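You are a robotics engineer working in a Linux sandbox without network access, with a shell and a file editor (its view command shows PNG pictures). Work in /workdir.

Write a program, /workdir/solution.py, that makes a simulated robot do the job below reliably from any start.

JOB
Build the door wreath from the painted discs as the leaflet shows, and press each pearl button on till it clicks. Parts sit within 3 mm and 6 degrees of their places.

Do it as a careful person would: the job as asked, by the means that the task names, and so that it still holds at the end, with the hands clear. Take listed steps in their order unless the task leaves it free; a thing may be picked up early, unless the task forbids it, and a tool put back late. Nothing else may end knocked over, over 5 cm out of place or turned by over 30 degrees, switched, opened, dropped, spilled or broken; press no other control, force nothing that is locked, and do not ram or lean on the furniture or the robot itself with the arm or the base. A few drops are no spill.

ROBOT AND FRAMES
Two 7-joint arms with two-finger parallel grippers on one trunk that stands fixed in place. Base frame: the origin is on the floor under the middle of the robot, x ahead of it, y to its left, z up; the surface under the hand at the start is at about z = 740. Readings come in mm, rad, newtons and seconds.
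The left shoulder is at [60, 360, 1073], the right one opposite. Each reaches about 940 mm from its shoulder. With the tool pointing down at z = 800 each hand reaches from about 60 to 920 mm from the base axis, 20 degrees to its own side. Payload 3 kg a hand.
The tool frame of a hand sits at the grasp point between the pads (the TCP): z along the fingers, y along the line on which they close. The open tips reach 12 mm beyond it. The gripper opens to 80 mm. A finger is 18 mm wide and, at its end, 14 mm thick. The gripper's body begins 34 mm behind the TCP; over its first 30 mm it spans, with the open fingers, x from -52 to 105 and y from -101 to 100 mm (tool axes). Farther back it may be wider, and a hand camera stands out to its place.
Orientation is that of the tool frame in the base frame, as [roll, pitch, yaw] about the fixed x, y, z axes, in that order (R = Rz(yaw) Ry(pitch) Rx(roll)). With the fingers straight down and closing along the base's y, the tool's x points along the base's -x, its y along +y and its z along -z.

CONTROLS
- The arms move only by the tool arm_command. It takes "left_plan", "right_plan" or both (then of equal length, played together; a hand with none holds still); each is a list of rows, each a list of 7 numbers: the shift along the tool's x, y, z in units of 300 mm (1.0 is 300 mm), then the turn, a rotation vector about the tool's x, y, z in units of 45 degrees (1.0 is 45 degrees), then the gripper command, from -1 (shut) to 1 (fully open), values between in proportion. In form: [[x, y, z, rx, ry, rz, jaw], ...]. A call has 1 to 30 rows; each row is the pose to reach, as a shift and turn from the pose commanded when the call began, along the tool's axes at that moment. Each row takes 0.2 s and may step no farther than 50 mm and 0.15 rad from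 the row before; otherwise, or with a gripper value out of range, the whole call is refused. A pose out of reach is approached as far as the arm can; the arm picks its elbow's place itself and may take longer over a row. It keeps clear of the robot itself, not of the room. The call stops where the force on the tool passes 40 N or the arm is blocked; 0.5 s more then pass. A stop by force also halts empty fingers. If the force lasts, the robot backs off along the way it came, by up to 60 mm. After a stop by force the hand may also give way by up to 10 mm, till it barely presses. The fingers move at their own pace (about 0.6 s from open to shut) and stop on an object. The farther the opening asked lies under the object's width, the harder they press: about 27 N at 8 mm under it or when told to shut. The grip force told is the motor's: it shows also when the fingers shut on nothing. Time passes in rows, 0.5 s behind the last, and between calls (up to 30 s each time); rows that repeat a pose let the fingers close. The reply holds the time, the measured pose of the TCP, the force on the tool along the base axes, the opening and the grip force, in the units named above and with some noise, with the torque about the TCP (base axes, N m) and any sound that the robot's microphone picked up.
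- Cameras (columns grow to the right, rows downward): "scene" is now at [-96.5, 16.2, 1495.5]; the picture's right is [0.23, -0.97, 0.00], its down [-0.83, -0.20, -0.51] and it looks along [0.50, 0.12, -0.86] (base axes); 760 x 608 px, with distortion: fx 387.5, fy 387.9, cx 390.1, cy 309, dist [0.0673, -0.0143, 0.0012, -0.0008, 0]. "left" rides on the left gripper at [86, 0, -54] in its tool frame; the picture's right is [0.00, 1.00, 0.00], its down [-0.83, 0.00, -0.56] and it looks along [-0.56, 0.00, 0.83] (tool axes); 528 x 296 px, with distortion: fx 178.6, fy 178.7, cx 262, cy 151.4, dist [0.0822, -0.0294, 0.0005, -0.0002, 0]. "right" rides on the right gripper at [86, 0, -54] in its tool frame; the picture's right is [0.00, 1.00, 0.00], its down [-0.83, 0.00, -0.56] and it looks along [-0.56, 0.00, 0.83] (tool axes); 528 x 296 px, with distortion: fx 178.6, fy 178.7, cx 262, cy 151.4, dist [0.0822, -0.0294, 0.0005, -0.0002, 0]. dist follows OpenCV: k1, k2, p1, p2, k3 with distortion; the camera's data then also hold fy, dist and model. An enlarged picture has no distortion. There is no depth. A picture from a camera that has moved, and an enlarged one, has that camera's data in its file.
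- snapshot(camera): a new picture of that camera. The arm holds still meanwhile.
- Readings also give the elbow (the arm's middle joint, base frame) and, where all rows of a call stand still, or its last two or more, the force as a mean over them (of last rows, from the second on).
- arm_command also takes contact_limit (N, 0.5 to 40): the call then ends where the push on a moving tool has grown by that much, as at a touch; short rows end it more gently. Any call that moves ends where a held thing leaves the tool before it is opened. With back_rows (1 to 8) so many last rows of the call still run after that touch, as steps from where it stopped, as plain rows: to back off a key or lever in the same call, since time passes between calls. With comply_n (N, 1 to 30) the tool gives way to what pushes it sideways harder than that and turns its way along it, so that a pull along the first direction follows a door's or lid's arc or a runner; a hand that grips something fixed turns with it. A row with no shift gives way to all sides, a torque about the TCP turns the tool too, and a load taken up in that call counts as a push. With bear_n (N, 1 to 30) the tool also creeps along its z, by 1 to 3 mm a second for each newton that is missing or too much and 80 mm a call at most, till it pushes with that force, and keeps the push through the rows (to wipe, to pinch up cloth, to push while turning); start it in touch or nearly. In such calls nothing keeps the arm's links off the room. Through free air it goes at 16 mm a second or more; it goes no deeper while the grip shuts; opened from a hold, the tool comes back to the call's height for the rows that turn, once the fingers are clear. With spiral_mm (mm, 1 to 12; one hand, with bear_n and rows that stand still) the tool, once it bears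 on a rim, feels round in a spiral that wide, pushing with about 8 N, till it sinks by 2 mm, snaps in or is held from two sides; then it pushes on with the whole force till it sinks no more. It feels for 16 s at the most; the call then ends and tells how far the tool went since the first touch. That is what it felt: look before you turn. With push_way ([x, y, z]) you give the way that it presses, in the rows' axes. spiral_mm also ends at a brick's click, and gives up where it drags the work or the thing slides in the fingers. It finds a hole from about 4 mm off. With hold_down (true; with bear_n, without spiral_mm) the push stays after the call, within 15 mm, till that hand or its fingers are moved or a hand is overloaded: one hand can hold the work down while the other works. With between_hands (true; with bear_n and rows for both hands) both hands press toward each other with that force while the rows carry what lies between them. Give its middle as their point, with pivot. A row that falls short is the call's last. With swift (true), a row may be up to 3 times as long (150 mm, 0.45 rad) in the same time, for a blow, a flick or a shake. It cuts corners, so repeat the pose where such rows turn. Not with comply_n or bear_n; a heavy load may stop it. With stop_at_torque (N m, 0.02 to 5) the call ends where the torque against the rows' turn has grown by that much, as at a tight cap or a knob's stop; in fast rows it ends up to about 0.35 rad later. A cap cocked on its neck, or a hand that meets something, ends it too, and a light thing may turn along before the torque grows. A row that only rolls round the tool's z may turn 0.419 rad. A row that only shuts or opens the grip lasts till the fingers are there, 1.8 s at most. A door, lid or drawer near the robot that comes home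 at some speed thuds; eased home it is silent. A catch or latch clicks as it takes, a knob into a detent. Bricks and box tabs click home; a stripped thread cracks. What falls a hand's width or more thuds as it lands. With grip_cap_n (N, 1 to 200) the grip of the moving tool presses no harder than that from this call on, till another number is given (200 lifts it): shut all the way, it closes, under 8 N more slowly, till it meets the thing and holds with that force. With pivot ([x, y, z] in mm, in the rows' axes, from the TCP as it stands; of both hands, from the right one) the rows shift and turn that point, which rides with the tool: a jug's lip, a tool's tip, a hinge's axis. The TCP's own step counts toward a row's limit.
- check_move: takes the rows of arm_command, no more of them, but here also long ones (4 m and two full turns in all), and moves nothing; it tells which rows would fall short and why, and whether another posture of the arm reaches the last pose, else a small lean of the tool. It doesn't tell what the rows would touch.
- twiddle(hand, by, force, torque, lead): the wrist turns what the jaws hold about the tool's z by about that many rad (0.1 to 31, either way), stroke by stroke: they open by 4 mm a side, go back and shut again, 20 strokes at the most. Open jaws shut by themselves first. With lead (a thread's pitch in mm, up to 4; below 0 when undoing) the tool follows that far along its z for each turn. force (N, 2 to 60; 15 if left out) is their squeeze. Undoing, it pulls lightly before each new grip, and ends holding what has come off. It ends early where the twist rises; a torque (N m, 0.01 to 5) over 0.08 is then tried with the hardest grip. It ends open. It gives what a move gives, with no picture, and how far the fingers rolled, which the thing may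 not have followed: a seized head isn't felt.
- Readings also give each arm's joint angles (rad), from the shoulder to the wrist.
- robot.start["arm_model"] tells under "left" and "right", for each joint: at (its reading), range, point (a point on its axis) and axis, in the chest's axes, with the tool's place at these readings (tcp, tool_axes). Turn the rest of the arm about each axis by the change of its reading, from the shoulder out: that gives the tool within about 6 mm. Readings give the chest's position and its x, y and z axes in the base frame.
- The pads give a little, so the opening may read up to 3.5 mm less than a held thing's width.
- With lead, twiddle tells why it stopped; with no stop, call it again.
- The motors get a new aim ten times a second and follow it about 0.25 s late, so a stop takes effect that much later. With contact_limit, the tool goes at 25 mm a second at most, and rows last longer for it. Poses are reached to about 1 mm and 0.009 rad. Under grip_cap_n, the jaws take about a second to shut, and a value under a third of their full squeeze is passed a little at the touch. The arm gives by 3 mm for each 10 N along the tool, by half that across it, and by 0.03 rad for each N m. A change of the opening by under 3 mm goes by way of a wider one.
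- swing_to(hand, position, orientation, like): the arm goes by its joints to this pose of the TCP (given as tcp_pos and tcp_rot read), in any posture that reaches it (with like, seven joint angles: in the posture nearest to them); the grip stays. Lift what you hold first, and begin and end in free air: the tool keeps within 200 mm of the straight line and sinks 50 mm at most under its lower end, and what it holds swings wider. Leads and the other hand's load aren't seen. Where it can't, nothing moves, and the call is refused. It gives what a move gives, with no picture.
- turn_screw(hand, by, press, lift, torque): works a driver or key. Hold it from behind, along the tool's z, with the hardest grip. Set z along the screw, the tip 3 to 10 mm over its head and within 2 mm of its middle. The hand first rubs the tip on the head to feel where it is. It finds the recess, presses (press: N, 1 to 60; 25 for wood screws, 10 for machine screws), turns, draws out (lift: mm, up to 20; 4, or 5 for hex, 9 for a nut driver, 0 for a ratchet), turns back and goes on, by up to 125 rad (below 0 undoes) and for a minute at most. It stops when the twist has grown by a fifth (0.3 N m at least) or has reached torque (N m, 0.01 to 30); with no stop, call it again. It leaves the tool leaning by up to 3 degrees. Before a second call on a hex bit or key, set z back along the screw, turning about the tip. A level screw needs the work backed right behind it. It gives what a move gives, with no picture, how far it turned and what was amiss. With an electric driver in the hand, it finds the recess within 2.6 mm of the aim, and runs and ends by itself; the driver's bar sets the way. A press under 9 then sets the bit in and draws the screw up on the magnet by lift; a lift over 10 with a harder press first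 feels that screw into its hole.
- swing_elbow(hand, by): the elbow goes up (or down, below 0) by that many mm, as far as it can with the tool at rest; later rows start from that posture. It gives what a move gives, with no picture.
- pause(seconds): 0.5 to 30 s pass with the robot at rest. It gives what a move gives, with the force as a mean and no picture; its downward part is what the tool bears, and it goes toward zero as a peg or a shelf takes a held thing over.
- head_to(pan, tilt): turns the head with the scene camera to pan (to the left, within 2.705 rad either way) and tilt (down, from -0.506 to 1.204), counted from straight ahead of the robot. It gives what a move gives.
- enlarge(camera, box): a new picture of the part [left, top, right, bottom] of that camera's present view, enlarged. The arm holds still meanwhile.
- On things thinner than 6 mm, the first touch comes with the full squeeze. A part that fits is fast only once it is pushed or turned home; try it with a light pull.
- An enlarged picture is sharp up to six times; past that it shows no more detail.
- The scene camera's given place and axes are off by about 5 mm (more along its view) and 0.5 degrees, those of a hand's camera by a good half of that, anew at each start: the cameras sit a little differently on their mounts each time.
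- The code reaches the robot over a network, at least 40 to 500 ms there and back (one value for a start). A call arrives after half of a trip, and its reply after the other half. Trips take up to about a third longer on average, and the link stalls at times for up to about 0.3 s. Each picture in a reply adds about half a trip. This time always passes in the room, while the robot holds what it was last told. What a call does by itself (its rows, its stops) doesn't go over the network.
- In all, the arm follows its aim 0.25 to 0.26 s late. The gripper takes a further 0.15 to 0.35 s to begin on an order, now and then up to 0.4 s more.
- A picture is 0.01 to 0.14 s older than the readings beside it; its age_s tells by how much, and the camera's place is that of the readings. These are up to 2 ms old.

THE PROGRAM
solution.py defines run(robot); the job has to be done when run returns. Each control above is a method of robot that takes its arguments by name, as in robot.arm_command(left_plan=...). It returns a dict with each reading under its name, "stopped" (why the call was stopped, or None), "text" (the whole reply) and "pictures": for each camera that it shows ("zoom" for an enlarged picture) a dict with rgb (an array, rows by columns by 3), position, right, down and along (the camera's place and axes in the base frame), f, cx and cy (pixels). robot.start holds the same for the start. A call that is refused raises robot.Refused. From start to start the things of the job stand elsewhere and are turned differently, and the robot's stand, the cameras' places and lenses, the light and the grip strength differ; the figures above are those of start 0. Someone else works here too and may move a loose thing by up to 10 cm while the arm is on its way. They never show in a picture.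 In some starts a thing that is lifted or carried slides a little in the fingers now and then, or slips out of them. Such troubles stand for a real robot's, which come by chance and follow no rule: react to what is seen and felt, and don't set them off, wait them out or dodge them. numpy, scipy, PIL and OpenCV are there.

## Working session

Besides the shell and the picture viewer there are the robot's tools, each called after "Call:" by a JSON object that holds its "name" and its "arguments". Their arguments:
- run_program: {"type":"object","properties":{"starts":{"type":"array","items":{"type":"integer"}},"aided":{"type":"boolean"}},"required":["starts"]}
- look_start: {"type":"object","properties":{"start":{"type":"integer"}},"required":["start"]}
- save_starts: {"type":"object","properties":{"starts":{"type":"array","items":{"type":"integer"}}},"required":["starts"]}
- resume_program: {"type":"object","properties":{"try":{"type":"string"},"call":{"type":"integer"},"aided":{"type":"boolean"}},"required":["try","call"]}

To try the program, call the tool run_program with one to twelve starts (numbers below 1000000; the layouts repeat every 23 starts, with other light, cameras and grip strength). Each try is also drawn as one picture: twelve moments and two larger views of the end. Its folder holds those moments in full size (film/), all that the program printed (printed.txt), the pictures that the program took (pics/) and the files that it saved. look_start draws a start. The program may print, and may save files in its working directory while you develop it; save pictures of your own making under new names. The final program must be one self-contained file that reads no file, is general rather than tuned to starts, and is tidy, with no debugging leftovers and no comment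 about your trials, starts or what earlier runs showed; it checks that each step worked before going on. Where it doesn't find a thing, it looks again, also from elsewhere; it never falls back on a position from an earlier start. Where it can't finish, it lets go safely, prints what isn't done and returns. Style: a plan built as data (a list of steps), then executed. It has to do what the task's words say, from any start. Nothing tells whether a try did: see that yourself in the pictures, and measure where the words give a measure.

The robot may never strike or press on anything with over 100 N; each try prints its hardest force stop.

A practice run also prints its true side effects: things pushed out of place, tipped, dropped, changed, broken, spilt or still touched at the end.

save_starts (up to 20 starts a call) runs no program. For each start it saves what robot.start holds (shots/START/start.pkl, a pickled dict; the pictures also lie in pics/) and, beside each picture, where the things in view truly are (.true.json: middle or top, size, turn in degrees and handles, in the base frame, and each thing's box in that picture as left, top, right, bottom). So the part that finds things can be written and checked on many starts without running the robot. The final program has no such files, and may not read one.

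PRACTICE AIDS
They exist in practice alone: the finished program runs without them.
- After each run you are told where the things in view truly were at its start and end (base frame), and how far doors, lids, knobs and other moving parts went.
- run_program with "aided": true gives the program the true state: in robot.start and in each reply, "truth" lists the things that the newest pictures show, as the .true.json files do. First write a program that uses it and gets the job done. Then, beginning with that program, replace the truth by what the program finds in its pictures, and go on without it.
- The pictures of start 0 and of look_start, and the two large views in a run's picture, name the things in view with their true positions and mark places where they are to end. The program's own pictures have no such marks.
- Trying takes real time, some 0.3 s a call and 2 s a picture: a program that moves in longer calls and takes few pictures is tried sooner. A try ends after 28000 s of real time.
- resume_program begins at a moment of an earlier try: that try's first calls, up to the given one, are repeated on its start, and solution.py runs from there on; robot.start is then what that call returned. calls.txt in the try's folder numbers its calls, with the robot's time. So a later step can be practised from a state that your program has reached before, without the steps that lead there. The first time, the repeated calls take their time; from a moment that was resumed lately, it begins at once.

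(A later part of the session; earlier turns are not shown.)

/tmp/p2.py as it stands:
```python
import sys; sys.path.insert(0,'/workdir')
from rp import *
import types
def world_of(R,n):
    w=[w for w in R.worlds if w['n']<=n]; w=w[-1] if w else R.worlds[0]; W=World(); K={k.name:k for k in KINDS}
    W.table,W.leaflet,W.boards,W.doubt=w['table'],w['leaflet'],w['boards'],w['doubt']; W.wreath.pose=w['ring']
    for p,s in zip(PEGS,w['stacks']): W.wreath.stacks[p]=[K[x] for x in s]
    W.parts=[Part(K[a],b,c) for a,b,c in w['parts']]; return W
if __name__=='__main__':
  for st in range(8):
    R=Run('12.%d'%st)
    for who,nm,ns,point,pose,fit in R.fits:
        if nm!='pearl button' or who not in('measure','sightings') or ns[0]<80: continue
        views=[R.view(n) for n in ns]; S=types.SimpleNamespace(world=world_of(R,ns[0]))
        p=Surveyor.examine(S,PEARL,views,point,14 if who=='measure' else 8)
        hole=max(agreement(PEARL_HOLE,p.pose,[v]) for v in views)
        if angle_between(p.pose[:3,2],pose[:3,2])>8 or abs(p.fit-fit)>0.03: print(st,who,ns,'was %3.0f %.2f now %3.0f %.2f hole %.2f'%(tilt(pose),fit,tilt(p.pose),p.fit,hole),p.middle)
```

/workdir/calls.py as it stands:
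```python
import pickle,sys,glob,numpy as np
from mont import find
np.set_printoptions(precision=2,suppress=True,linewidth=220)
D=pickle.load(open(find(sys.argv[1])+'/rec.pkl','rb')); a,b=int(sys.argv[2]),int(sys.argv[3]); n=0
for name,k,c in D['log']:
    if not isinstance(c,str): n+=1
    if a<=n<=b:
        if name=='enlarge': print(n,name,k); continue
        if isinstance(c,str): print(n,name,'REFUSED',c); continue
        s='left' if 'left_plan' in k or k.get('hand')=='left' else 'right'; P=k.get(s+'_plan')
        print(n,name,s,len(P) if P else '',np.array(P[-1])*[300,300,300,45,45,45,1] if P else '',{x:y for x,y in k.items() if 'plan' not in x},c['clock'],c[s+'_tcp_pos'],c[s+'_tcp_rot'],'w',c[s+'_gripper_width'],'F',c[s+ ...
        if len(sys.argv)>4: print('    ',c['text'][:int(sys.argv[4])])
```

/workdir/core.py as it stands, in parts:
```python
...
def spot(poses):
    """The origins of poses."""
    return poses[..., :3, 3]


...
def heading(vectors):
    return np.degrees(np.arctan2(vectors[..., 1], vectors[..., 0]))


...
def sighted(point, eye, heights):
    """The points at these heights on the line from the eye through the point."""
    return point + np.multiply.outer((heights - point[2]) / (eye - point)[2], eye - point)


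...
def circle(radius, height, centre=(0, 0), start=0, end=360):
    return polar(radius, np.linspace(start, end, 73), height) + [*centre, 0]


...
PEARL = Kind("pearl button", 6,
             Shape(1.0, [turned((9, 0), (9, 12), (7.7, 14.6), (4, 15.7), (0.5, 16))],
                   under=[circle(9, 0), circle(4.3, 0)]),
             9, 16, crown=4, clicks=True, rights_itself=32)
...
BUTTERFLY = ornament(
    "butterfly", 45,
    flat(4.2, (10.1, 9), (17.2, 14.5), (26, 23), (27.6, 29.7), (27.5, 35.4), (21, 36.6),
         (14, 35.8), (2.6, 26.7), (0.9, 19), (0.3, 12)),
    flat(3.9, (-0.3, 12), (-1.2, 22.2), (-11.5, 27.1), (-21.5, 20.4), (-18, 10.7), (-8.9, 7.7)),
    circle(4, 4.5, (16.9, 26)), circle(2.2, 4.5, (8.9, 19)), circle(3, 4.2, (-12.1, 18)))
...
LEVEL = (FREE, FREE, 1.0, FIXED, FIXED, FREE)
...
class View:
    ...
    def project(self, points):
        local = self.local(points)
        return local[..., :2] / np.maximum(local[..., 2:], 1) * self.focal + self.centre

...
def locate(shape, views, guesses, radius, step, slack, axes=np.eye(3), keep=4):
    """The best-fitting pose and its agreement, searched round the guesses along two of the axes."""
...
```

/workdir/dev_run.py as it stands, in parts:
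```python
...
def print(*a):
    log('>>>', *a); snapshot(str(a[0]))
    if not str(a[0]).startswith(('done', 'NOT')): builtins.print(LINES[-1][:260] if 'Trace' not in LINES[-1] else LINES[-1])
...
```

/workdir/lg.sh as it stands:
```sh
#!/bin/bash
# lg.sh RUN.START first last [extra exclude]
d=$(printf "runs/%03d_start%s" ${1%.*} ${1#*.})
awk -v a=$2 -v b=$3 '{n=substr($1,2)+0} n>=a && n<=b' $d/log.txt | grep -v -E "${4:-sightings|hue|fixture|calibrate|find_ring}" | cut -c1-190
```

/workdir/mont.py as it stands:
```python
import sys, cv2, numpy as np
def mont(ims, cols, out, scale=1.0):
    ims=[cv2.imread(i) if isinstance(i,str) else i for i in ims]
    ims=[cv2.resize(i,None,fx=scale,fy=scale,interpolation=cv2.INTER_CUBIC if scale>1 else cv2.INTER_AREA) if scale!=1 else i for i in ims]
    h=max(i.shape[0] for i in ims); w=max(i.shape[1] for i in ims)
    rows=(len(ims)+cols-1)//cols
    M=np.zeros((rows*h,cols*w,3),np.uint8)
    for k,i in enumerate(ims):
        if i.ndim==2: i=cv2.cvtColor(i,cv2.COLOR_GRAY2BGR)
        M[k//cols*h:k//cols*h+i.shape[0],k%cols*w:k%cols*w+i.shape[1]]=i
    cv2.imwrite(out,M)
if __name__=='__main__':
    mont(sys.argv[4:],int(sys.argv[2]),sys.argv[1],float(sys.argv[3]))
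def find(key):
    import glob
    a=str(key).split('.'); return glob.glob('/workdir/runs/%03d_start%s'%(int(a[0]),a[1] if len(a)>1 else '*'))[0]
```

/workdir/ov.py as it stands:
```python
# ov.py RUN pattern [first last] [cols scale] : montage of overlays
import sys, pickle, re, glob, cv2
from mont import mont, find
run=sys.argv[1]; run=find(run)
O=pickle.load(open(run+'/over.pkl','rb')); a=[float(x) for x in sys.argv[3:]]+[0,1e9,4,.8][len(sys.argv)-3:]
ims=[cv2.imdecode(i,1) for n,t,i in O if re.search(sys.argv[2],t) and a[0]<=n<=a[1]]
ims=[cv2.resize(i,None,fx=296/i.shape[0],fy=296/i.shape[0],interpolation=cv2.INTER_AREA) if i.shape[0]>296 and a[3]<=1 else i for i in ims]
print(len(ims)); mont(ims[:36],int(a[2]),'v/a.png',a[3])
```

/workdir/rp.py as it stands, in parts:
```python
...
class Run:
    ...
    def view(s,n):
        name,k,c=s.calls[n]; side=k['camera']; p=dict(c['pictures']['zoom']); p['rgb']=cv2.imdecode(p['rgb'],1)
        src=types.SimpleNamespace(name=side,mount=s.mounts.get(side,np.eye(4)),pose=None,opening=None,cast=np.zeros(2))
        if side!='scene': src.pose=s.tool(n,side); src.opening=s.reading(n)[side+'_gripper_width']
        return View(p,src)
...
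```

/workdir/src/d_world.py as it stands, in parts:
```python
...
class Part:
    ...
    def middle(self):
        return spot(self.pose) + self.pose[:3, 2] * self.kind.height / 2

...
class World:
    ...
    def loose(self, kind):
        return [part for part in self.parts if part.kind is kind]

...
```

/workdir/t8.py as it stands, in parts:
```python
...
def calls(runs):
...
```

```bash
cd /workdir && echo 22; ./lg.sh 15.22 100 113 "hue|fixture|calibrate|genexpr|listcomp|sightings|find_ring"; python3 calls.py 15.22 108 113 | cut -c1-300; echo 19; ./lg.sh 15.19 152 176 "hue|fixture|calibrate|genexpr|listcomp|sightings|find_ring"; echo 14;  ./lg.sh 15.14 655 733 "hue|fixture|calibrate|genexpr|listcomp|sightings|find_ring"; grep "butterfly" runs/015_start14/log.txt | head -20 | cut -c1-150
```

```text
22
[100 125s]    touch left 0.0 off [ 0.2 -0.3 -0.3] limit 4 force [0.4, 0.0, -0.3] (0.0 cpu)
[101 128s]    touch left 1.4 off [1.3 1.1 1.4] limit 4 force [-0.4, 0.0, -0.2] (0.0 cpu)
[104 131s]    track_wreath  moved [ 0.2 -0.   0. ] turn 0.3 fit 0.72
[105 131s]    seat_gap short spacer moved [1.2 0.9 1.6] turn 0.1 fit 0.60
[105 131s] >>> done: picture 2, short spacer at 150 degrees from the hanger
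[105 131s]    choose short spacer at [528.1 637.9 746. ] tilt 0: left direct True cost 2.9 width 21.8 play 5.5 tool [528.1 637.9 754.  -75.7   0.   -0. ] (0.7 cpu)
[107 136s]    measure short spacer left 1 [528.2 637.9 746. ] tilt 0 fit 0.75 
[107 136s]    choose short spacer at [528.2 637.9 746. ] tilt 0: left direct True cost 1.9 width 21.8 play 5.5 tool [ 528.2  637.9  754.  -165.7   -0.    -0. ] (0.6 cpu)
[109 138s]    confirm short spacer moved [-0.3 -0.2  0. ] turn 0.0 fit 0.70
[111 142s]    touch left 0.0 off [ 2.2  1.2 -1.7] limit 6 force [-1.3, -1.3, 3.7] (0.0 cpu)
[112 143s] STOPPED stopped in row 1 (left hand): the force on the tool passed its limit at 40 N (the readings are from after the stop); the commanded pose is now the measured one
[112 143s] >>> picture 2, short spacer at 30 degrees from the hanger: the fingers did not close well on the short spacer
108 arm_command left 6 [ 8.03  0.93  9.67 -0.05  0.03  2.23 -0.18] {} 138.3 [526.4, 636.3, 803.0] [-3.138, -0.001, 0.783] w 33.0 F [-0.4, -1.0, 0.0] J [-0.689, 0.463, 0.141, 2.234, -0.152, 0.454, -2.784] E [234.8, 486.0, 1318.0] 
109 enlarge {'camera': 'left', 'box': [207, 129, 312, 188]}
110 arm_command left 5 [ 2.    0.18 31.   -0.21 -0.06 -0.14 -0.18] {} 140.1 [528.7, 635.3, 769.5] [-3.138, -0.001, 0.783] w 33.0 F [0.9, -0.3, -1.0] J [-0.672, 0.548, 0.122, 2.208, -0.176, 0.394, -2.763] E [251.4, 499.0, 1300.0] 
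111 arm_command left 6 [ 0.27 -0.55 17.37 -0.05 -0.02 -0.03 -0.18] {'contact_limit': 6} 141.8 [530.1, 638.9, 752.3] [-3.14, -0.001, 0.782] w 33.0 F [-1.3, -1.3, 3.7] J [-0.672, 0.599, 0.115, 2.182, -0.187, 0.37, -2.761] E [256.8, 506.5, 1287.4] 
112 arm_command left 1 [ 0.  0. -0. -0. -0. -0. -1.] {} 142.8 [530.3, 638.8, 752.3] [3.14, -0.001, 0.79] w 30.6 F [0.0, -0.3, 0.1] J [-0.675, 0.599, 0.119, 2.183, -0.182, 0.368, -2.758] E [256.8, 506.5, 1287.4] stopped in row 1 (left hand): the force on the tool passed its limit at 40 N (the reading
113 arm_command left 1 [ 0.   -0.    0.   -0.   -0.    0.    0.04] {} 143.8 [530.3, 638.8, 752.3] [3.14, -0.001, 0.79] w 41.5 F [0.7, 0.1, -0.3] J [-0.674, 0.599, 0.117, 2.183, -0.182, 0.368, -2.758] E [256.8, 506.5, 1287.4] 
19
[152 230s]    confirm short spacer moved [-0.3  0.2  0. ] turn 0.0 fit 0.68
[154 235s]    touch left 0.0 off [-0.6  1.5 -0.6] limit 6 force [0.1, -0.1, 0.0] (0.0 cpu)
[157 240s]    pick width 19.7 held [-2.4  0.  11.7] lean 32 (0.0 cpu)
[159 244s]    check_peg  moved [ 0.3  0.8 -0. ] turn 0.0 fit 0.83
[160 244s]    check_grip short spacer was [-2.4  0.  11.7] moved [0.2 0.2 0. ] turned [0. 0. 0.] fit 0.62 w 19.7 
[160 244s]    check_grip short spacer was [-2.4  0.  11.7] moved [ 2.1  0.2 -1.1] turned [ 0.  -1.2  0. ] fit 0.75 w 19.7 
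[160 244s] slide_on left [545.8 358.  768.9  59.  -28.2  17. ]
[163 250s]    touch left 0.0 off [-1.2  0.7  0.1] limit 4 force [0.2, -0.6, -0.8] (0.0 cpu)
[164 253s]    touch left 2.6 off [-0.1 -0.1  2.6] limit 4 force [-0.2, 0.3, -0.3] (0.0 cpu)
[167 257s]    track_wreath  moved [ 0.4 -0.  -0. ] turn 0.3 fit 0.71
[168 257s]    seat_gap short spacer moved [-0.2 -0.7  3. ] turn 0.1 fit 0.63
[170 263s]    track_wreath  moved [-0.9  0.1  0. ] turn 0.0 fit 0.71
[171 263s]    seat_gap short spacer moved [0.2 0.8 3.1] turn 0.0 fit 0.60
[171 263s] push_home 3.1159403244940904
[171 263s] recover left
[175 271s] >>> picture 2, short spacer at 30 degrees from the hanger: the left hand found no way
14
[660 1630s]    survey missing [] (27.9 cpu)
[660 1630s]    choose butterfly at [742.9 -85.1 758. ] tilt 0: right direct True cost 4.3 width 20.9 play 5.5 tool [742.9 -85.1 767.7   0.6  -0.   -0. ] (1.2 cpu)
[662 1639s]    measure butterfly right 1 [742.8 -85.5 758. ] tilt 0 fit 0.76 
[662 1639s]    choose butterfly at [742.8 -85.5 758. ] tilt 0: right direct True cost 4.9 width 20.9 play 5.5 tool [742.8 -85.5 767.7   0.6  -0.   -0. ] (1.5 cpu)
[664 1649s]    confirm butterfly moved [ 0.2 -0.2  0. ] turn 0.0 fit 0.63
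[666 1655s]    touch left 0.0 off [0.1 0.5 0.2] limit 6 force [-0.1, 0.7, -0.2] (0.0 cpu)
[669 1661s]    pick width 19.9 held [ 0.4 -0.  10.2] lean 0 (0.0 cpu)
[671 1668s]    track_wreath  moved [-0.7  0.2  0. ] turn 0.5 fit 0.57
[672 1668s]    check_peg  moved [ 1.1 -0.1  0. ] turn 0.0 fit 0.81
[673 1668s]    check_grip butterfly was [ 0.4 -0.  10.2] moved [ 0.  -0.  -0.2] turned [ 0.1 -0.6  0. ] fit 0.62 w 19.9 
[673 1668s]    check_grip butterfly was [ 0.4 -0.  10.2] moved [ 1.  -0.1 -0.8] turned [ 0.2 -0.1  0.2] fit 0.63 w 19.9 
[673 1668s] slide_on right [662.7  40.6 809.1 173.3  -0.1  -0.5]
[676 1679s]    touch left 0.0 off [ 0.3 -0.   0.2] limit 4 force [-0.2, -0.4, -0.8] (0.0 cpu)
[677 1681s]    touch left 1.3 off [ 0.6 -0.3  1.3] limit 4 force [0.7, 0.2, 1.2] (0.0 cpu)
[680 1685s]    track_wreath  moved [-0.7  0.1  0. ] turn 0.2 fit 0.49
[681 1685s]    seat_gap butterfly moved [ 0.8 -0.5  0.7] turn 0.4 fit 0.59
[681 1685s] >>> done: picture 7, butterfly at -60 degrees from the hanger
[681 1685s]    choose bow at [724.4 391.  758.1] tilt 0: left direct True cost 2.8 width 20.9 play 5.5 tool [724.4 391.  767.7  -2.7   0.   -0. ] (1.3 cpu)
[686 1704s]    measure bow left 1 [723.4 390.2 758.1] tilt 0 fit 0.73 
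[686 1704s]    choose bow at [723.4 390.2 758.1] tilt 0: left direct True cost 2.8 width 20.9 play 5.5 tool [723.4 390.2 767.7  42.4   0.    0. ] (1.7 cpu)
[688 1711s]    confirm bow moved [ 0.2 -0.3 -0. ] turn 0.1 fit 0.65
[690 1717s]    touch left 0.0 off [-0.2 -1.4  0.4] limit 6 force [0.0, 0.3, 0.1] (0.0 cpu)
[693 1723s]    pick width 20.6 held [-1.2  0.  10. ] lean 0 (0.0 cpu)
[695 1727s]    track_wreath  moved [ 0.6 -0.4  0. ] turn 0.4 fit 0.55
[696 1727s]    check_peg  moved [-0.1  0.   0. ] turn 0.0 fit 0.74
[697 1727s]    check_grip bow was [-1.2  0.  10. ] moved [ 0.1 -0.   1.6] turned [ 0.3 -0.   7.5] fit 0.31 w 19.9 
[697 1727s]    check_grip bow was [-1.2  0.  10. ] moved [-5.4 -0.7 -5.4] turned [  3.9  33.7 -12.6] fit 0.32 w 19.9 
[697 1727s] >>> picture 7, bow at 180 degrees from the hanger: the bow sits badly in the fingers
[698 1732s] put_down left
[700 1741s]    touch left 3.9 off [-0.1  0.4  3.9] limit 3 force [0.1, 0.6, 0.4] (0.0 cpu)
[702 1746s]    put_down [665.6 437.6 758.1] tool [665.3 436.3 802.9  66.9  -0.1   0.1] (0.2 cpu)
[702 1746s] survey 
[711 1750s]    survey missing [] (11.2 cpu)
[711 1750s]    choose bow at [667.1 437.2 758.1] tilt 0: left direct True cost 2.6 width 20.9 play 5.5 tool [667.1 437.2 767.7 -59.7  -0.    0. ] (1.5 cpu)
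[713 1774s]    measure bow left 1 [666.9 436.9 758.1] tilt 0 fit 0.73 
[713 1774s]    choose bow at [666.9 436.9 758.1] tilt 0: left direct True cost 1.8 width 20.9 play 5.5 tool [666.9 436.9 767.7 -89.7  -0.    0. ] (1.3 cpu)
[715 1780s]    confirm bow moved [-0.  -0.1  0. ] turn 0.0 fit 0.65
[717 1786s]    touch left 0.0 off [ 0.3 -0.2  0.3] limit 6 force [0.5, 0.1, -0.2] (0.0 cpu)
[720 1792s]    pick width 20.2 held [ 0.2 -0.   9.9] lean 0 (0.0 cpu)
[722 1797s]    track_wreath  moved [-0.3  0.3  0. ] turn 0.1 fit 0.53
[723 1797s]    check_peg  moved [-0.1  0.1  0. ] turn 0.0 fit 0.78
[724 1797s]    check_grip bow was [ 0.2 -0.   9.9] moved [ 0.1 -0.1 -0.7] turned [ 0.2  0.2 -0.2] fit 0.59 w 20.2 
[724 1797s]    check_grip bow was [ 0.2 -0.   9.9] moved [ 3.1 -0.1 -2.3] turned [ 0.1  0.5 -0.4] fit 0.45 w 20.2 
[724 1797s] slide_on left [453.4 155.2 808.2 -73.3  -0.4   0.1]
[727 1808s]    touch left 0.0 off [-0.2 -0.1 -0.2] limit 4 force [0.0, 0.0, -0.7] (0.0 cpu)
[728 1810s]    touch left 1.5 off [-0.1  0.8  1.5] limit 4 force [-0.1, 0.2, 0.1] (0.0 cpu)
[731 1814s]    track_wreath  moved [ 0.7 -0.6  0. ] turn 0.0 fit 0.48
[732 1814s]    seat_gap bow moved [-1.   0.8  0.5] turn 1.0 fit 0.67
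[732 1814s] >>> done: picture 7, bow at 180 degrees from the hanger
[75 101s]    sightings butterfly scene 1 [740.9 -85.2 758. ] tilt 0 fit 0.37 
[80 101s]    sightings butterfly scene 1 [744.7 -85.8 758. ] tilt 0 fit 0.41 
[97 101s]    sightings butterfly scene 1 [740.9 -85.3 758. ] tilt 0 fit 0.37 
[102 101s]    sightings butterfly scene 1 [744.7 -85.8 758. ] tilt 0 fit 0.41 
[150 253s]    sightings butterfly left 1 [700.8 -52.  769.2] tilt 38 fit 0.42 
[160 253s]    sightings butterfly left 1 [698.7 -51.4 769.7] tilt 44 fit 0.40 
[191 344s]    sightings butterfly right 1 [729.1 -79.3 766.7] tilt 11 fit 0.41 
[195 344s]    sightings butterfly right 1 [736.6 -82.7 758. ] tilt 0 fit 0.32 
[226 463s]    sightings butterfly right 1 [743.8 -92.2 767.5] tilt 16 fit 0.46 
[227 463s]    sightings butterfly right 1 [743.8 -92.2 767.4] tilt 16 fit 0.46 
[227 463s]    survey missing [('butterfly', 1)] (149.9 cpu)
[227 463s] >>> MISSED ['butterfly'] []
[619 1500s]    sightings butterfly scene 1 [724.9 -91.7 758. ] tilt 0 fit 0.26 
[620 1500s]    sightings butterfly scene 1 [740.8 -85.3 758. ] tilt 0 fit 0.30 
[621 1500s]    sightings butterfly scene 1 [728.6 -84.6 758. ] tilt 0 fit 0.26 
[622 1500s]    sightings butterfly scene 1 [740.8 -85.3 758. ] tilt 0 fit 0.36 
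[625 1532s]    sightings butterfly left 1 [734.5 -69.1 758. ] tilt 0 fit 0.25 
[626 1532s]    sightings butterfly left 1 [734.4 -69.2 758. ] tilt 0 fit 0.25 
[642 1579s]    sightings butterfly right 1 [701.6 -85.3 778.3] tilt 36 fit 0.34 
[643 1579s]    sightings butterfly right 1 [699.6 -91.6 778.6] tilt 40 fit 0.38 
```

```bash
cd /workdir && python3 ov.py 15.14 "butterfly|check_grip bow" 0 700 5 0.7; grep -E "track_wreath|check_peg" runs/015_start22/log.txt | awk '{gsub(/[\[\]]/," "); if ($5*$5+$6*$6>6 || $9>1) print}' | cut -c1-120
```

```text
28
 185 236s     check_peg  moved  -14.7  -6.4  -0.   turn 0.0 fit 0.60
 201 269s     check_peg  moved  -2.7 -0.4  0.   turn 0.0 fit 0.76
 209 280s     track_wreath  moved   6.7  0.1 -0.   turn 4.5 fit 0.71
```

View /workdir/v/a.png

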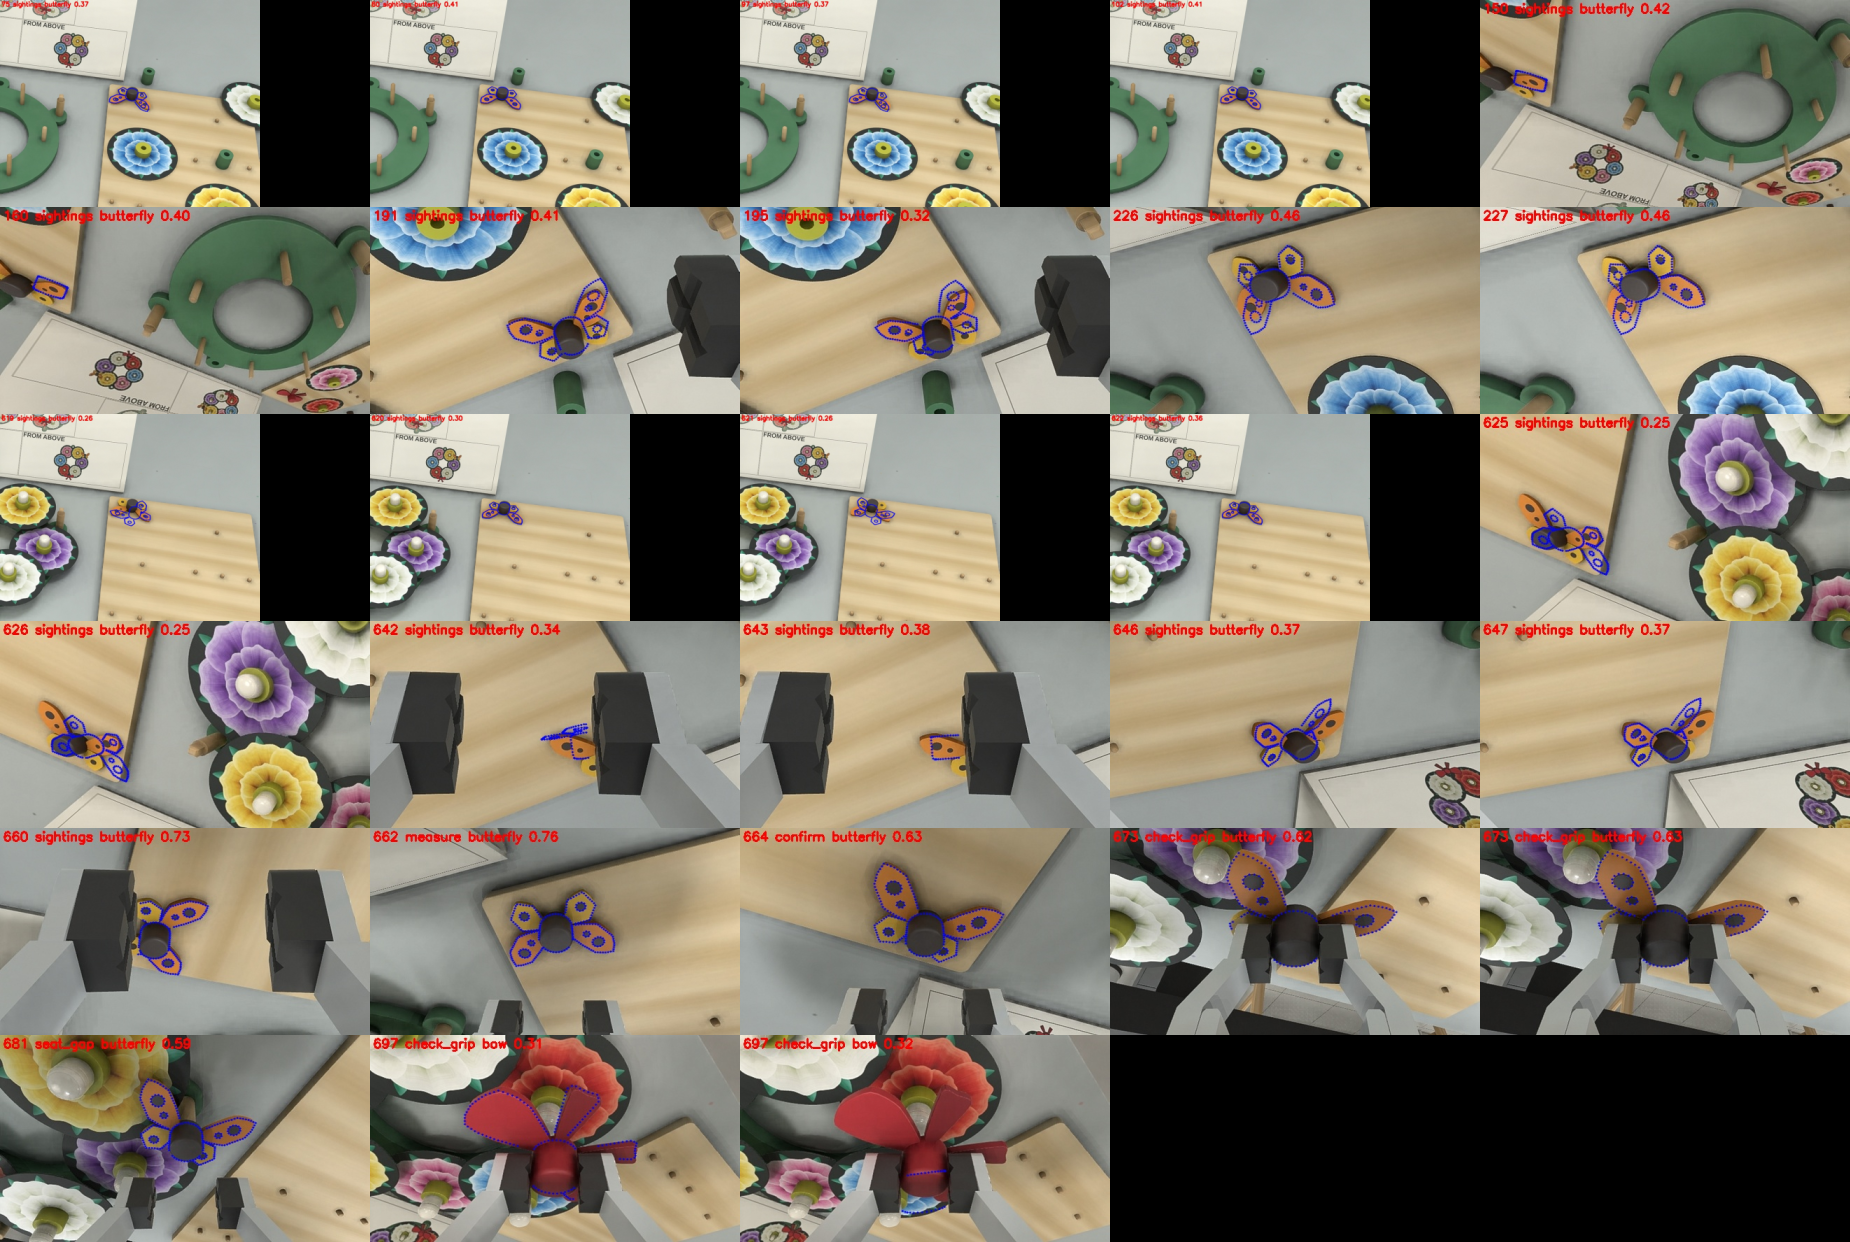

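```bash
cd /workdir && ./lg.sh 15.22 145 212 "hue|fixture|calibrate|genexpr|listcomp|sightings|find_ring"; cat > /tmp/a7.py <<'E'
import sys; sys.path.insert(0,'/workdir'); sys.path.insert(0,'/tmp')
from rp import *
from p2 import world_of
R=Run('15.14')
F=[f for f in R.fits if f[1]=='butterfly']
true=[f for f in F if f[0]=='measure'][0][4]; print(spot(true),heading(true[:3,0]))
for who,nm,ns,point,pose,fit in F:
    if who!='sightings': continue
    v=R.view(ns[-1]); p,f=locate(BUTTERFLY.shape,[v],[true],6,2,LEVEL)
    print(ns,'hint off',(sighted(point,v.eye,np.array(758.))-spot(true))[:2],'got %.2f yaw %.0f'%(fit,heading(pose[:3,0])),'from truth %.2f'%f,spot(p)-spot(true),'%.0f'%heading(p[:3,0]))
E
python3 /tmp/a7.py
```

```text
[145 152s]    survey missing [] (16.4 cpu)
[145 152s]    choose short spacer at [529.6 638.1 746. ] tilt 0: left direct True cost 2.7 width 21.8 play 5.5 tool [529.6 638.1 754.  -75.6   0.   -0. ] CRAMPED (0.7 cpu)
[147 176s]    measure short spacer left 1 [530.4 638.4 746. ] tilt 0 fit 0.76 
[147 176s]    choose short spacer at [530.4 638.4 746. ] tilt 0: left direct True cost 1.9 width 21.8 play 5.5 tool [530.4 638.4 754.  -75.6   0.   -0. ] CRAMPED (0.6 cpu)
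[149 179s]    confirm short spacer moved [-0.  -0.1  0. ] turn 0.0 fit 0.71
[151 182s]    touch left 0.0 off [ 0.6 -1.2  0.2] limit 6 force [0.3, 0.2, -0.8] (0.0 cpu)
[154 186s]    pick width 21.1 held [ 1.3 -0.   8.1] lean 0 (0.0 cpu)
[156 192s]    check_peg  moved [-0.5 -0.5  0. ] turn 0.0 fit 0.77
[157 192s]    check_grip short spacer was [ 1.3 -0.   8.1] moved [ 0.1  0.2 -0.7] turned [ 0.  -0.1  0. ] fit 0.80 w 21.1 
[157 192s]    check_grip short spacer was [ 1.3 -0.   8.1] moved [ 0.5  0.2 -1. ] turned [0.  0.2 0. ] fit 0.81 w 21.1 
[157 192s] slide_on left [ 631.8  192.3  767.2 -137.3    0.     0.1]
[160 197s]    touch left 0.0 off [-0.4 -0.4  0.5] limit 4 force [0.1, 0.1, -0.4] (0.0 cpu)
[161 200s]    touch left 1.6 off [ 1.9 -0.8  1.6] limit 4 force [-0.1, -0.6, 0.1] (0.0 cpu)
[164 203s]    track_wreath  moved [0.8 0.2 0. ] turn 0.4 fit 0.69
[165 203s]    seat_gap short spacer moved [ 1.1 -0.   1.6] turn 0.1 fit 0.61
[165 203s] >>> done: picture 2, short spacer at 30 degrees from the hanger
[165 203s]    choose short spacer at [453.3 636.5 746. ] tilt 0: left direct True cost 3.6 width 21.8 play 5.5 tool [453.3 636.5 754.  -80.1   0.   -0. ] (0.6 cpu)
[167 208s]    measure short spacer left 1 [454.3 637.2 746. ] tilt 0 fit 0.77 
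[167 208s]    choose short spacer at [454.3 637.2 746. ] tilt 0: left direct True cost 2.5 width 21.8 play 5.5 tool [454.3 637.2 754.  -80.1   0.   -0. ] (0.5 cpu)
[169 211s]    confirm short spacer moved [ 0.1 -0.   0. ] turn 0.0 fit 0.73
[171 214s]    touch left 0.0 off [ 0.9  0.3 -0.9] limit 6 force [-0.8, -1.0, 0.1] (0.0 cpu)
[174 219s]    pick width 21.1 held [0.3 0.  7.2] lean 0 (0.0 cpu)
[176 225s]    check_peg  moved [0. 0. 0.] turn 0.0 fit 0.74
[177 225s]    check_grip short spacer was [0.3 0.  7.2] moved [ 0.1  0.2 -1. ] turned [-0.  -0.4 -0. ] fit 0.81 w 21.1 
[177 225s]    check_grip short spacer was [0.3 0.  7.2] moved [ 0.3  0.2 -1.1] turned [-0.  -0.4 -0. ] fit 0.81 w 21.1 
[177 225s] slide_on left [ 547.2   46.4  766.  -132.1   -0.1   -0.4]
[180 230s]    touch left 0.0 off [ 1.1 -1.1 -0.1] limit 4 force [0.2, 0.3, 0.0] (0.0 cpu)
[181 231s]    touch left 25.1 off [ 2.1 -0.8 25.1] limit 4 force [0.1, -0.1, -1.6] (0.0 cpu)
[182 233s]    touch left 24.9 off [ 2.1 -0.8 24.8] limit 6 force [-0.3, 0.4, -0.9] (0.0 cpu)
[185 236s]    check_peg  moved [-14.7  -6.4  -0. ] turn 0.0 fit 0.60
[186 236s]    check_grip short spacer was [0.4 0.2 6.2] moved [-0.  -0.  -0.9] turned [-0.  -0.6  0. ] fit 0.38 w 20.1 
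[186 236s]    check_grip short spacer was [0.4 0.2 6.2] moved [ 0.7  0.  -0.6] turned [ 0.  -9.8  0. ] fit 0.76 w 20.1 
[186 236s] put_down left
[188 245s]    touch left 5.1 off [0.3 0.4 5.1] limit 3 force [0.2, -0.4, 0.6] (0.0 cpu)
[190 249s]    put_down [647.  451.1 755.2] tool [647.3 451.9 798.8 -99.2  -0.   -0.2] (0.4 cpu)
[190 249s]    choose short spacer at [647.  451.1 755.2] tilt 0: left direct True cost 1.8 width 21.8 play 5.5 tool [647.  451.1 763.2 -98.8   0.   -0. ] (2.0 cpu)
[192 252s]    measure short spacer left 1 [646.8 451.8 755.2] tilt 0 fit 0.73 
[192 252s]    choose short spacer at [646.8 451.8 755.2] tilt 0: left direct True cost 1.8 width 21.8 play 5.5 tool [646.8 451.8 763.2 -91.4   0.   -0. ] (1.5 cpu)
[194 257s]    confirm short spacer moved [-0.2  0.   0. ] turn 0.0 fit 0.68
[196 260s]    touch left 0.0 off [-1.1 -1.   0.7] limit 6 force [-0.4, 0.7, 1.0] (0.0 cpu)
[199 264s]    pick width 20.1 held [0.8 0.  8.7] lean 0 (0.0 cpu)
[201 269s]    check_peg  moved [-2.7 -0.4  0. ] turn 0.0 fit 0.76
[202 269s]    check_grip short spacer was [0.8 0.  8.7] moved [0.1 0.2 0.8] turned [ 0.  -0.7 -0. ] fit 0.62 w 20.1 
[202 269s]    check_grip short spacer was [0.8 0.  8.7] moved [ 3.   0.2 -1. ] turned [-0.   0.5 -0. ] fit 0.79 w 20.1 
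[202 269s] slide_on left [ 527.    41.1  767.5 -167.6    0.5    0.4]
[205 274s]    touch left 0.0 off [ 0.3  0.8 -0.9] limit 4 force [-0.1, 0.6, -0.2] (0.0 cpu)
[206 277s]    touch left 2.0 off [-1.3 -0.3  2. ] limit 4 force [-0.6, 0.1, 1.7] (0.0 cpu)
[209 280s]    track_wreath  moved [ 6.7  0.1 -0. ] turn 4.5 fit 0.71
[210 280s]    seat_gap short spacer moved [ 0.6 -0.9  2.1] turn 0.3 fit 0.53
[210 280s] >>> done: picture 2, short spacer at -90 degrees from the hanger
[210 280s]    choose red disc at [761.  592.6 753.7] tilt 5: left direct True cost 3.9 width 26.8 play 5.5 tool [ 761.1  592.6  762.4 -174.6    0.6    0.3] (1.1 cpu)
[212 286s]    measure red disc left 1 [761.2 592.8 753. ] tilt 5 fit 0.86 
[742.81 -85.53 749.19] 176.54423586646308
[75] hint off [-24.84  -0.16] got 0.37 yaw 170 from truth 0.76 [ 1.54 -0.2   0.36] 177
[80] hint off [-23.86   0.34] got 0.41 yaw 177 from truth 0.76 [ 1.51 -0.2   0.38] 177
[97] hint off [-24.84  -0.16] got 0.37 yaw 170 from truth 0.76 [ 1.57 -0.21  0.34] 177
[102] hint off [-23.86   0.34] got 0.41 yaw 177 from truth 0.76 [ 1.53 -0.2   0.37] 177
[150] hint off [-39.51  23.44] got 0.42 yaw 58 from truth 0.69 [-0.54  1.14 -0.8 ] 177
[160] hint off [-39.51  23.44] got 0.40 yaw 96 from truth 0.69 [-0.63  1.17 -0.72] 177
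[191] hint off [-26.57   3.71] got 0.41 yaw 175 from truth 0.78 [-0.89 -1.02  0.09] 177
[195] hint off [-26.57   3.71] got 0.32 yaw -171 from truth 0.78 [-0.83 -1.05 -0.09] 177
[226] hint off [-24.47  -2.67] got 0.46 yaw -174 from truth 0.78 [-0.66 -0.48  0.48] 176
[227] hint off [-24.47  -2.67] got 0.46 yaw -174 from truth 0.79 [-0.67 -0.48  0.5 ] 176
[619] hint off [-30.74   1.4 ] got 0.26 yaw 35 from truth 0.77 [ 1.58 -0.17  0.31] 177
[620] hint off [-25.36   4.88] got 0.30 yaw 177 from truth 0.76 [ 1.59 -0.19  0.32] 177
[621] hint off [-30.74   1.4 ] got 0.26 yaw -26 from truth 0.76 [ 1.59 -0.17  0.3 ] 177
[622] hint off [-25.36   4.88] got 0.36 yaw 177 from truth 0.76 [ 1.62 -0.19  0.3 ] 177
[625] hint off [-25.56   8.84] got 0.25 yaw 2 from truth 0.75 [ 0.43  1.45 -0.93] 177
[626] hint off [-25.56   8.84] got 0.25 yaw 2 from truth 0.75 [ 0.38  1.49 -0.87] 177
[642] hint off [-42.77 -21.21] got 0.34 yaw 101 from truth 0.79 [-0.56 -1.06  0.02] 176
[643] hint off [-42.77 -21.21] got 0.38 yaw 78 from truth 0.79 [-0.56 -1.07  0.07] 176
[646] hint off [-27.46  -6.55] got 0.37 yaw 178 from truth 0.78 [-0.94 -1.15  0.67] 177
[647] hint off [-27.46  -6.55] got 0.37 yaw 179 from truth 0.78 [-0.74 -1.09  0.61] 177
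[660] hint off [-19.2   -8.88] got 0.73 yaw 177 from truth 0.80 [-0.52 -0.35  0.57] 177
```

```bash
cd /workdir && ./lg.sh 15.19 470 642 "hue|fixture|calibrate|genexpr|listcomp|find_ring" | awk '$NF>0.44 || /measure|survey/' | cut -c1-120 | head -50; python3 ov.py 15.19 "seat_gap short" 0 700 4 1.0
```

```text
[475 1111s]    sightings bow scene 1 [574.7 540.5 758. ] tilt 0 fit 0.76 
[476 1111s]    sightings pearl button scene 1 [266.8 358.2 748. ] tilt 0 fit 0.67 
[477 1111s]    sightings pearl button scene 1 [579.  610.6 757.2] tilt 0 fit 0.66 
[481 1111s]    sightings butterfly scene 1 [619.2 -29.7 758.1] tilt 0 fit 0.74 
[482 1111s]    sightings pearl button scene 1 [262.5   6.6 750.6] tilt 21 fit 0.80 
[483 1111s]    sightings pearl button scene 1 [258.3  53.4 750.5] tilt 17 fit 0.73 
[484 1111s]    sightings pearl button scene 1 [ 493.5 -224.5  748. ] tilt 0 fit 0.63 
[507 1232s]    sightings pearl button left 1 [332.8 290.8 778.8] tilt 39 fit 0.45 
[523 1270s]    sightings pearl button left 1 [535.7 203.5 792. ] tilt 90 fit 0.46 
[532 1289s]    sightings pearl button left 1 [338.7 313.4 793.2] tilt 146 fit 0.51 
[533 1289s]    sightings pearl button left 1 [270.  358.7 749. ] tilt 90 fit 0.46 
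[536 1311s]    measure pearl button left 1 [276.9 312.4 749. ] tilt 90 fit 0.45 
[538 1318s]    measure pearl button left 2 [276.9 312.4 749. ] tilt 90 fit 0.28 
[540 1326s]    measure pearl button left 1 [270.5 300.  749.9] tilt 137 fit 0.36 
[568 1378s]    sightings pearl button left 1 [407.3 385.6 764.4] tilt 21 fit 0.45 
[581 1417s]    sightings pearl button right 1 [ 273.5 -317.4  751.3] tilt 62 fit 0.46 
[608 1462s]    sightings pearl button left 1 [491.8 358.4 793.7] tilt 23 fit 0.46 
[627 1496s]    sightings pearl button right 1 [630.7  48.9 749.3] tilt 105 fit 0.48 
[632 1518s]    measure pearl button left 1 [644.8  52.5 749. ] tilt 90 fit 0.33 
[637 1531s]    measure pearl button left 1 [635.3  62.6 759. ] tilt 113 fit 0.46 
[639 1538s]    measure pearl button left 2 [632.   68.4 749. ] tilt 90 fit 0.32 
[641 1547s]    measure pearl button left 1 [636.7  54.4 761. ] tilt 71 fit 0.45 
[641 1547s]    survey missing [('pearl button', 1)] (177.8 cpu)
[641 1547s] >>> MISSED ['pearl button'] []
[641 1547s]    choose pearl button at [266.8 358.2 748. ] tilt 0: right direct True cost 3.8 width 18.0 play 5.5 tool [2
6
```

View /workdir/v/a.png

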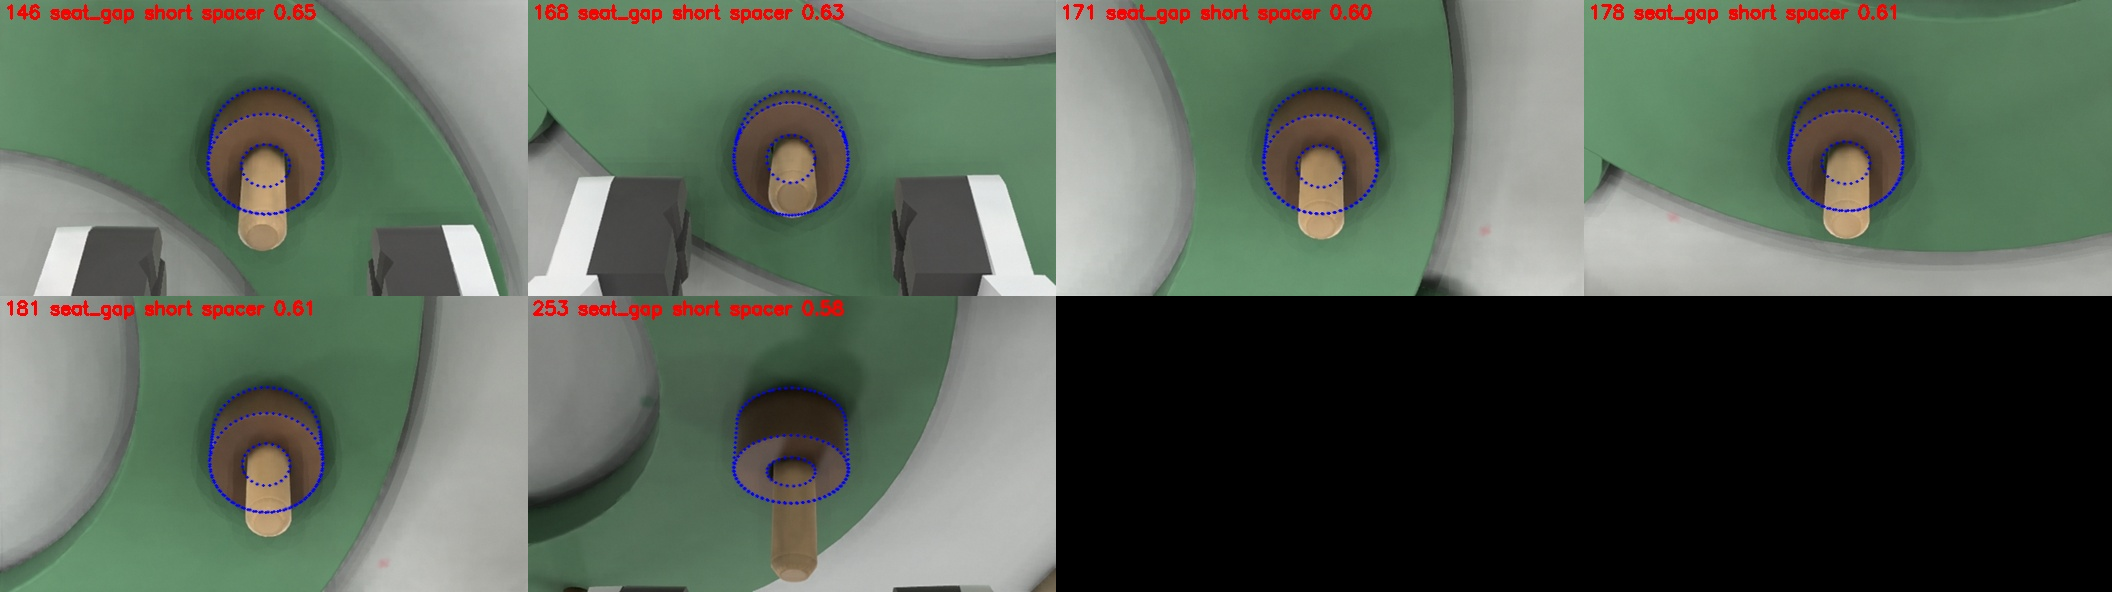

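```bash
cd /workdir && python3 - <<'E'
import sys; sys.path.insert(0,'/workdir'); sys.path.insert(0,'/tmp')
from rp import *
from p2 import world_of
R=Run('15.19')
for n in (126,230,457,641,729,790):
    W=world_of(R,n); print(n,[(p.middle.round().tolist(),round(p.fit,2)) for p in W.loose(PEARL)])
print(spot(W.table),heading(W.table[:3,0]))
import pickle
ims=[]
for n in range(470,475):
    if R.calls[n][0]=='enlarge':
        v=R.view(n); im=np.ascontiguousarray(v.rgb[:,:,::-1]).astype(np.uint8)
        for p in world_of(R,457).loose(PEARL):
            u=v.project(p.middle[None])[0]; cv2.circle(im,(int(u[0]),int(u[1])),14,(255,0,0),1)
        ims.append(im)
mont(ims[1:5],2,'v/a.png',1)
E
./lg.sh 15.19 1 730 "hue|fixture|calibrate|genexpr|listcomp|find_ring" | grep pearl | awk '$NF>0.5' | cut -c1-120 | head -40
```

```text
126 [([267.0, 358.0, 748.0], np.float64(0.65)), ([579.0, 611.0, 757.0], np.float64(0.65)), ([259.0, 53.0, 748.0], np.float64(0.62)), ([262.0, 7.0, 751.0], np.float64(0.79)), ([494.0, -224.0, 748.0], np.float64(0.62)), ([265.0, 437.0, 750.0], np.float64(0.73))]
230 [([267.0, 358.0, 748.0], np.float64(0.65)), ([579.0, 611.0, 757.0], np.float64(0.67)), ([262.0, 7.0, 751.0], np.float64(0.8)), ([259.0, 53.0, 748.0], np.float64(0.62)), ([494.0, -224.0, 748.0], np.float64(0.62)), ([450.0, 482.0, 751.0], np.float64(0.57))]
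457 [([267.0, 358.0, 748.0], np.float64(0.65)), ([579.0, 611.0, 757.0], np.float64(0.67)), ([262.0, 7.0, 751.0], np.float64(0.8)), ([259.0, 53.0, 748.0], np.float64(0.62)), ([494.0, -224.0, 748.0], np.float64(0.62)), ([450.0, 482.0, 751.0], np.float64(0.57))]
641 [([267.0, 358.0, 748.0], np.float64(0.67)), ([579.0, 611.0, 757.0], np.float64(0.66)), ([262.0, 7.0, 751.0], np.float64(0.8)), ([258.0, 53.0, 750.0], np.float64(0.73)), ([494.0, -224.0, 748.0], np.float64(0.63))]
729 [([267.0, 358.0, 748.0], np.float64(0.69)), ([579.0, 611.0, 757.0], np.float64(0.67)), ([262.0, 7.0, 751.0], np.float64(0.8)), ([259.0, 53.0, 748.0], np.float64(0.6)), ([492.0, -224.0, 752.0], np.float64(0.71)), ([262.0, 436.0, 748.0], np.float64(0.61))]
790 [([268.0, 359.0, 748.0], np.float64(0.79)), ([579.0, 611.0, 757.0], np.float64(0.65)), ([262.0, 7.0, 751.0], np.float64(0.81)), ([259.0, 53.0, 748.0], np.float64(0.59)), ([494.0, -224.0, 748.0], np.float64(0.64)), ([265.0, 436.0, 751.0], np.float64(0.84))]
[447.24 285.16 740.  ] -0.07388347900201683
[65 96s]    sightings pearl button scene 1 [266.7 358.2 748. ] tilt 0 fit 0.65 
[73 96s]    sightings pearl button scene 1 [578.8 610.6 757.2] tilt 0 fit 0.65 
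[86 96s]    sightings pearl button scene 1 [259.2  53.5 748. ] tilt 0 fit 0.62 
[87 96s]    sightings pearl button scene 1 [262.5   6.6 750.6] tilt 21 fit 0.79 
[88 96s]    sightings pearl button scene 1 [ 493.6 -224.5  748. ] tilt 0 fit 0.62 
[97 96s]    sightings pearl button scene 1 [450.1 481.9 751.3] tilt 61 fit 0.56 
[126 178s]    sightings pearl button left 1 [264.6 437.1 750.2] tilt 9 fit 0.73 
[192 282s]    sightings pearl button scene 1 [266.8 358.2 748. ] tilt 0 fit 0.65 
[198 282s]    sightings pearl button scene 1 [578.9 610.6 757.2] tilt 0 fit 0.67 
[210 282s]    sightings pearl button scene 1 [262.5   6.6 750.6] tilt 22 fit 0.80 
[211 282s]    sightings pearl button scene 1 [259.2  53.4 748. ] tilt 0 fit 0.62 
[212 282s]    sightings pearl button scene 1 [ 493.6 -224.5  748. ] tilt 0 fit 0.62 
[222 282s]    sightings pearl button scene 1 [450.2 481.9 751.3] tilt 60 fit 0.57 
[457 1070s]    choose pearl button at [266.8 358.2 748. ] tilt 0: right direct True cost 3.8 width 18.0 play 5.5 tool [2
[462 1092s]    measure pearl button right 1 [267.6 358.5 748. ] tilt 0 fit 0.78 
[462 1092s]    choose pearl button at [267.6 358.5 748. ] tilt 0: right direct True cost 2.0 width 18.0 play 5.5 tool [2
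[463 1096s] >>> picture 6, pearl button at 150 degrees from the hanger: it found no way there; nothing moved
[476 1111s]    sightings pearl button scene 1 [266.8 358.2 748. ] tilt 0 fit 0.67 
[477 1111s]    sightings pearl button scene 1 [579.  610.6 757.2] tilt 0 fit 0.66 
[482 1111s]    sightings pearl button scene 1 [262.5   6.6 750.6] tilt 21 fit 0.80 
[483 1111s]    sightings pearl button scene 1 [258.3  53.4 750.5] tilt 17 fit 0.73 
[484 1111s]    sightings pearl button scene 1 [ 493.5 -224.5  748. ] tilt 0 fit 0.63 
[532 1289s]    sightings pearl button left 1 [338.7 313.4 793.2] tilt 146 fit 0.51 
[641 1547s]    survey missing [('pearl button', 1)] (177.8 cpu)
[641 1547s] >>> MISSED ['pearl button'] []
[641 1547s]    choose pearl button at [266.8 358.2 748. ] tilt 0: right direct True cost 3.8 width 18.0 play 5.5 tool [2
[647 1572s]    measure pearl button right 1 [267.3 358.5 748. ] tilt 0 fit 0.78 
[647 1572s]    choose pearl button at [267.3 358.5 748. ] tilt 0: right direct True cost 2.0 width 18.0 play 5.5 tool [2
[648 1577s] >>> picture 6, pearl button at 150 degrees from the hanger: it found no way there; nothing moved
[660 1590s]    sightings pearl button scene 1 [266.9 358.1 748. ] tilt 0 fit 0.69 
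[661 1590s]    sightings pearl button scene 1 [578.9 610.6 757.1] tilt 0 fit 0.67 
[666 1590s]    sightings pearl button scene 1 [262.5   6.6 750.6] tilt 21 fit 0.80 
[667 1590s]    sightings pearl button scene 1 [259.1  53.4 748. ] tilt 0 fit 0.60 
[668 1590s]    sightings pearl button scene 1 [ 491.7 -223.6  752. ] tilt 41 fit 0.71 
[721 1748s]    sightings pearl button left 1 [262.2 436.3 748. ] tilt 0 fit 0.61 
[729 1748s]    choose pearl button at [266.9 358.1 748. ] tilt 0: right direct True cost 3.8 width 18.0 play 5.5 tool [2
```

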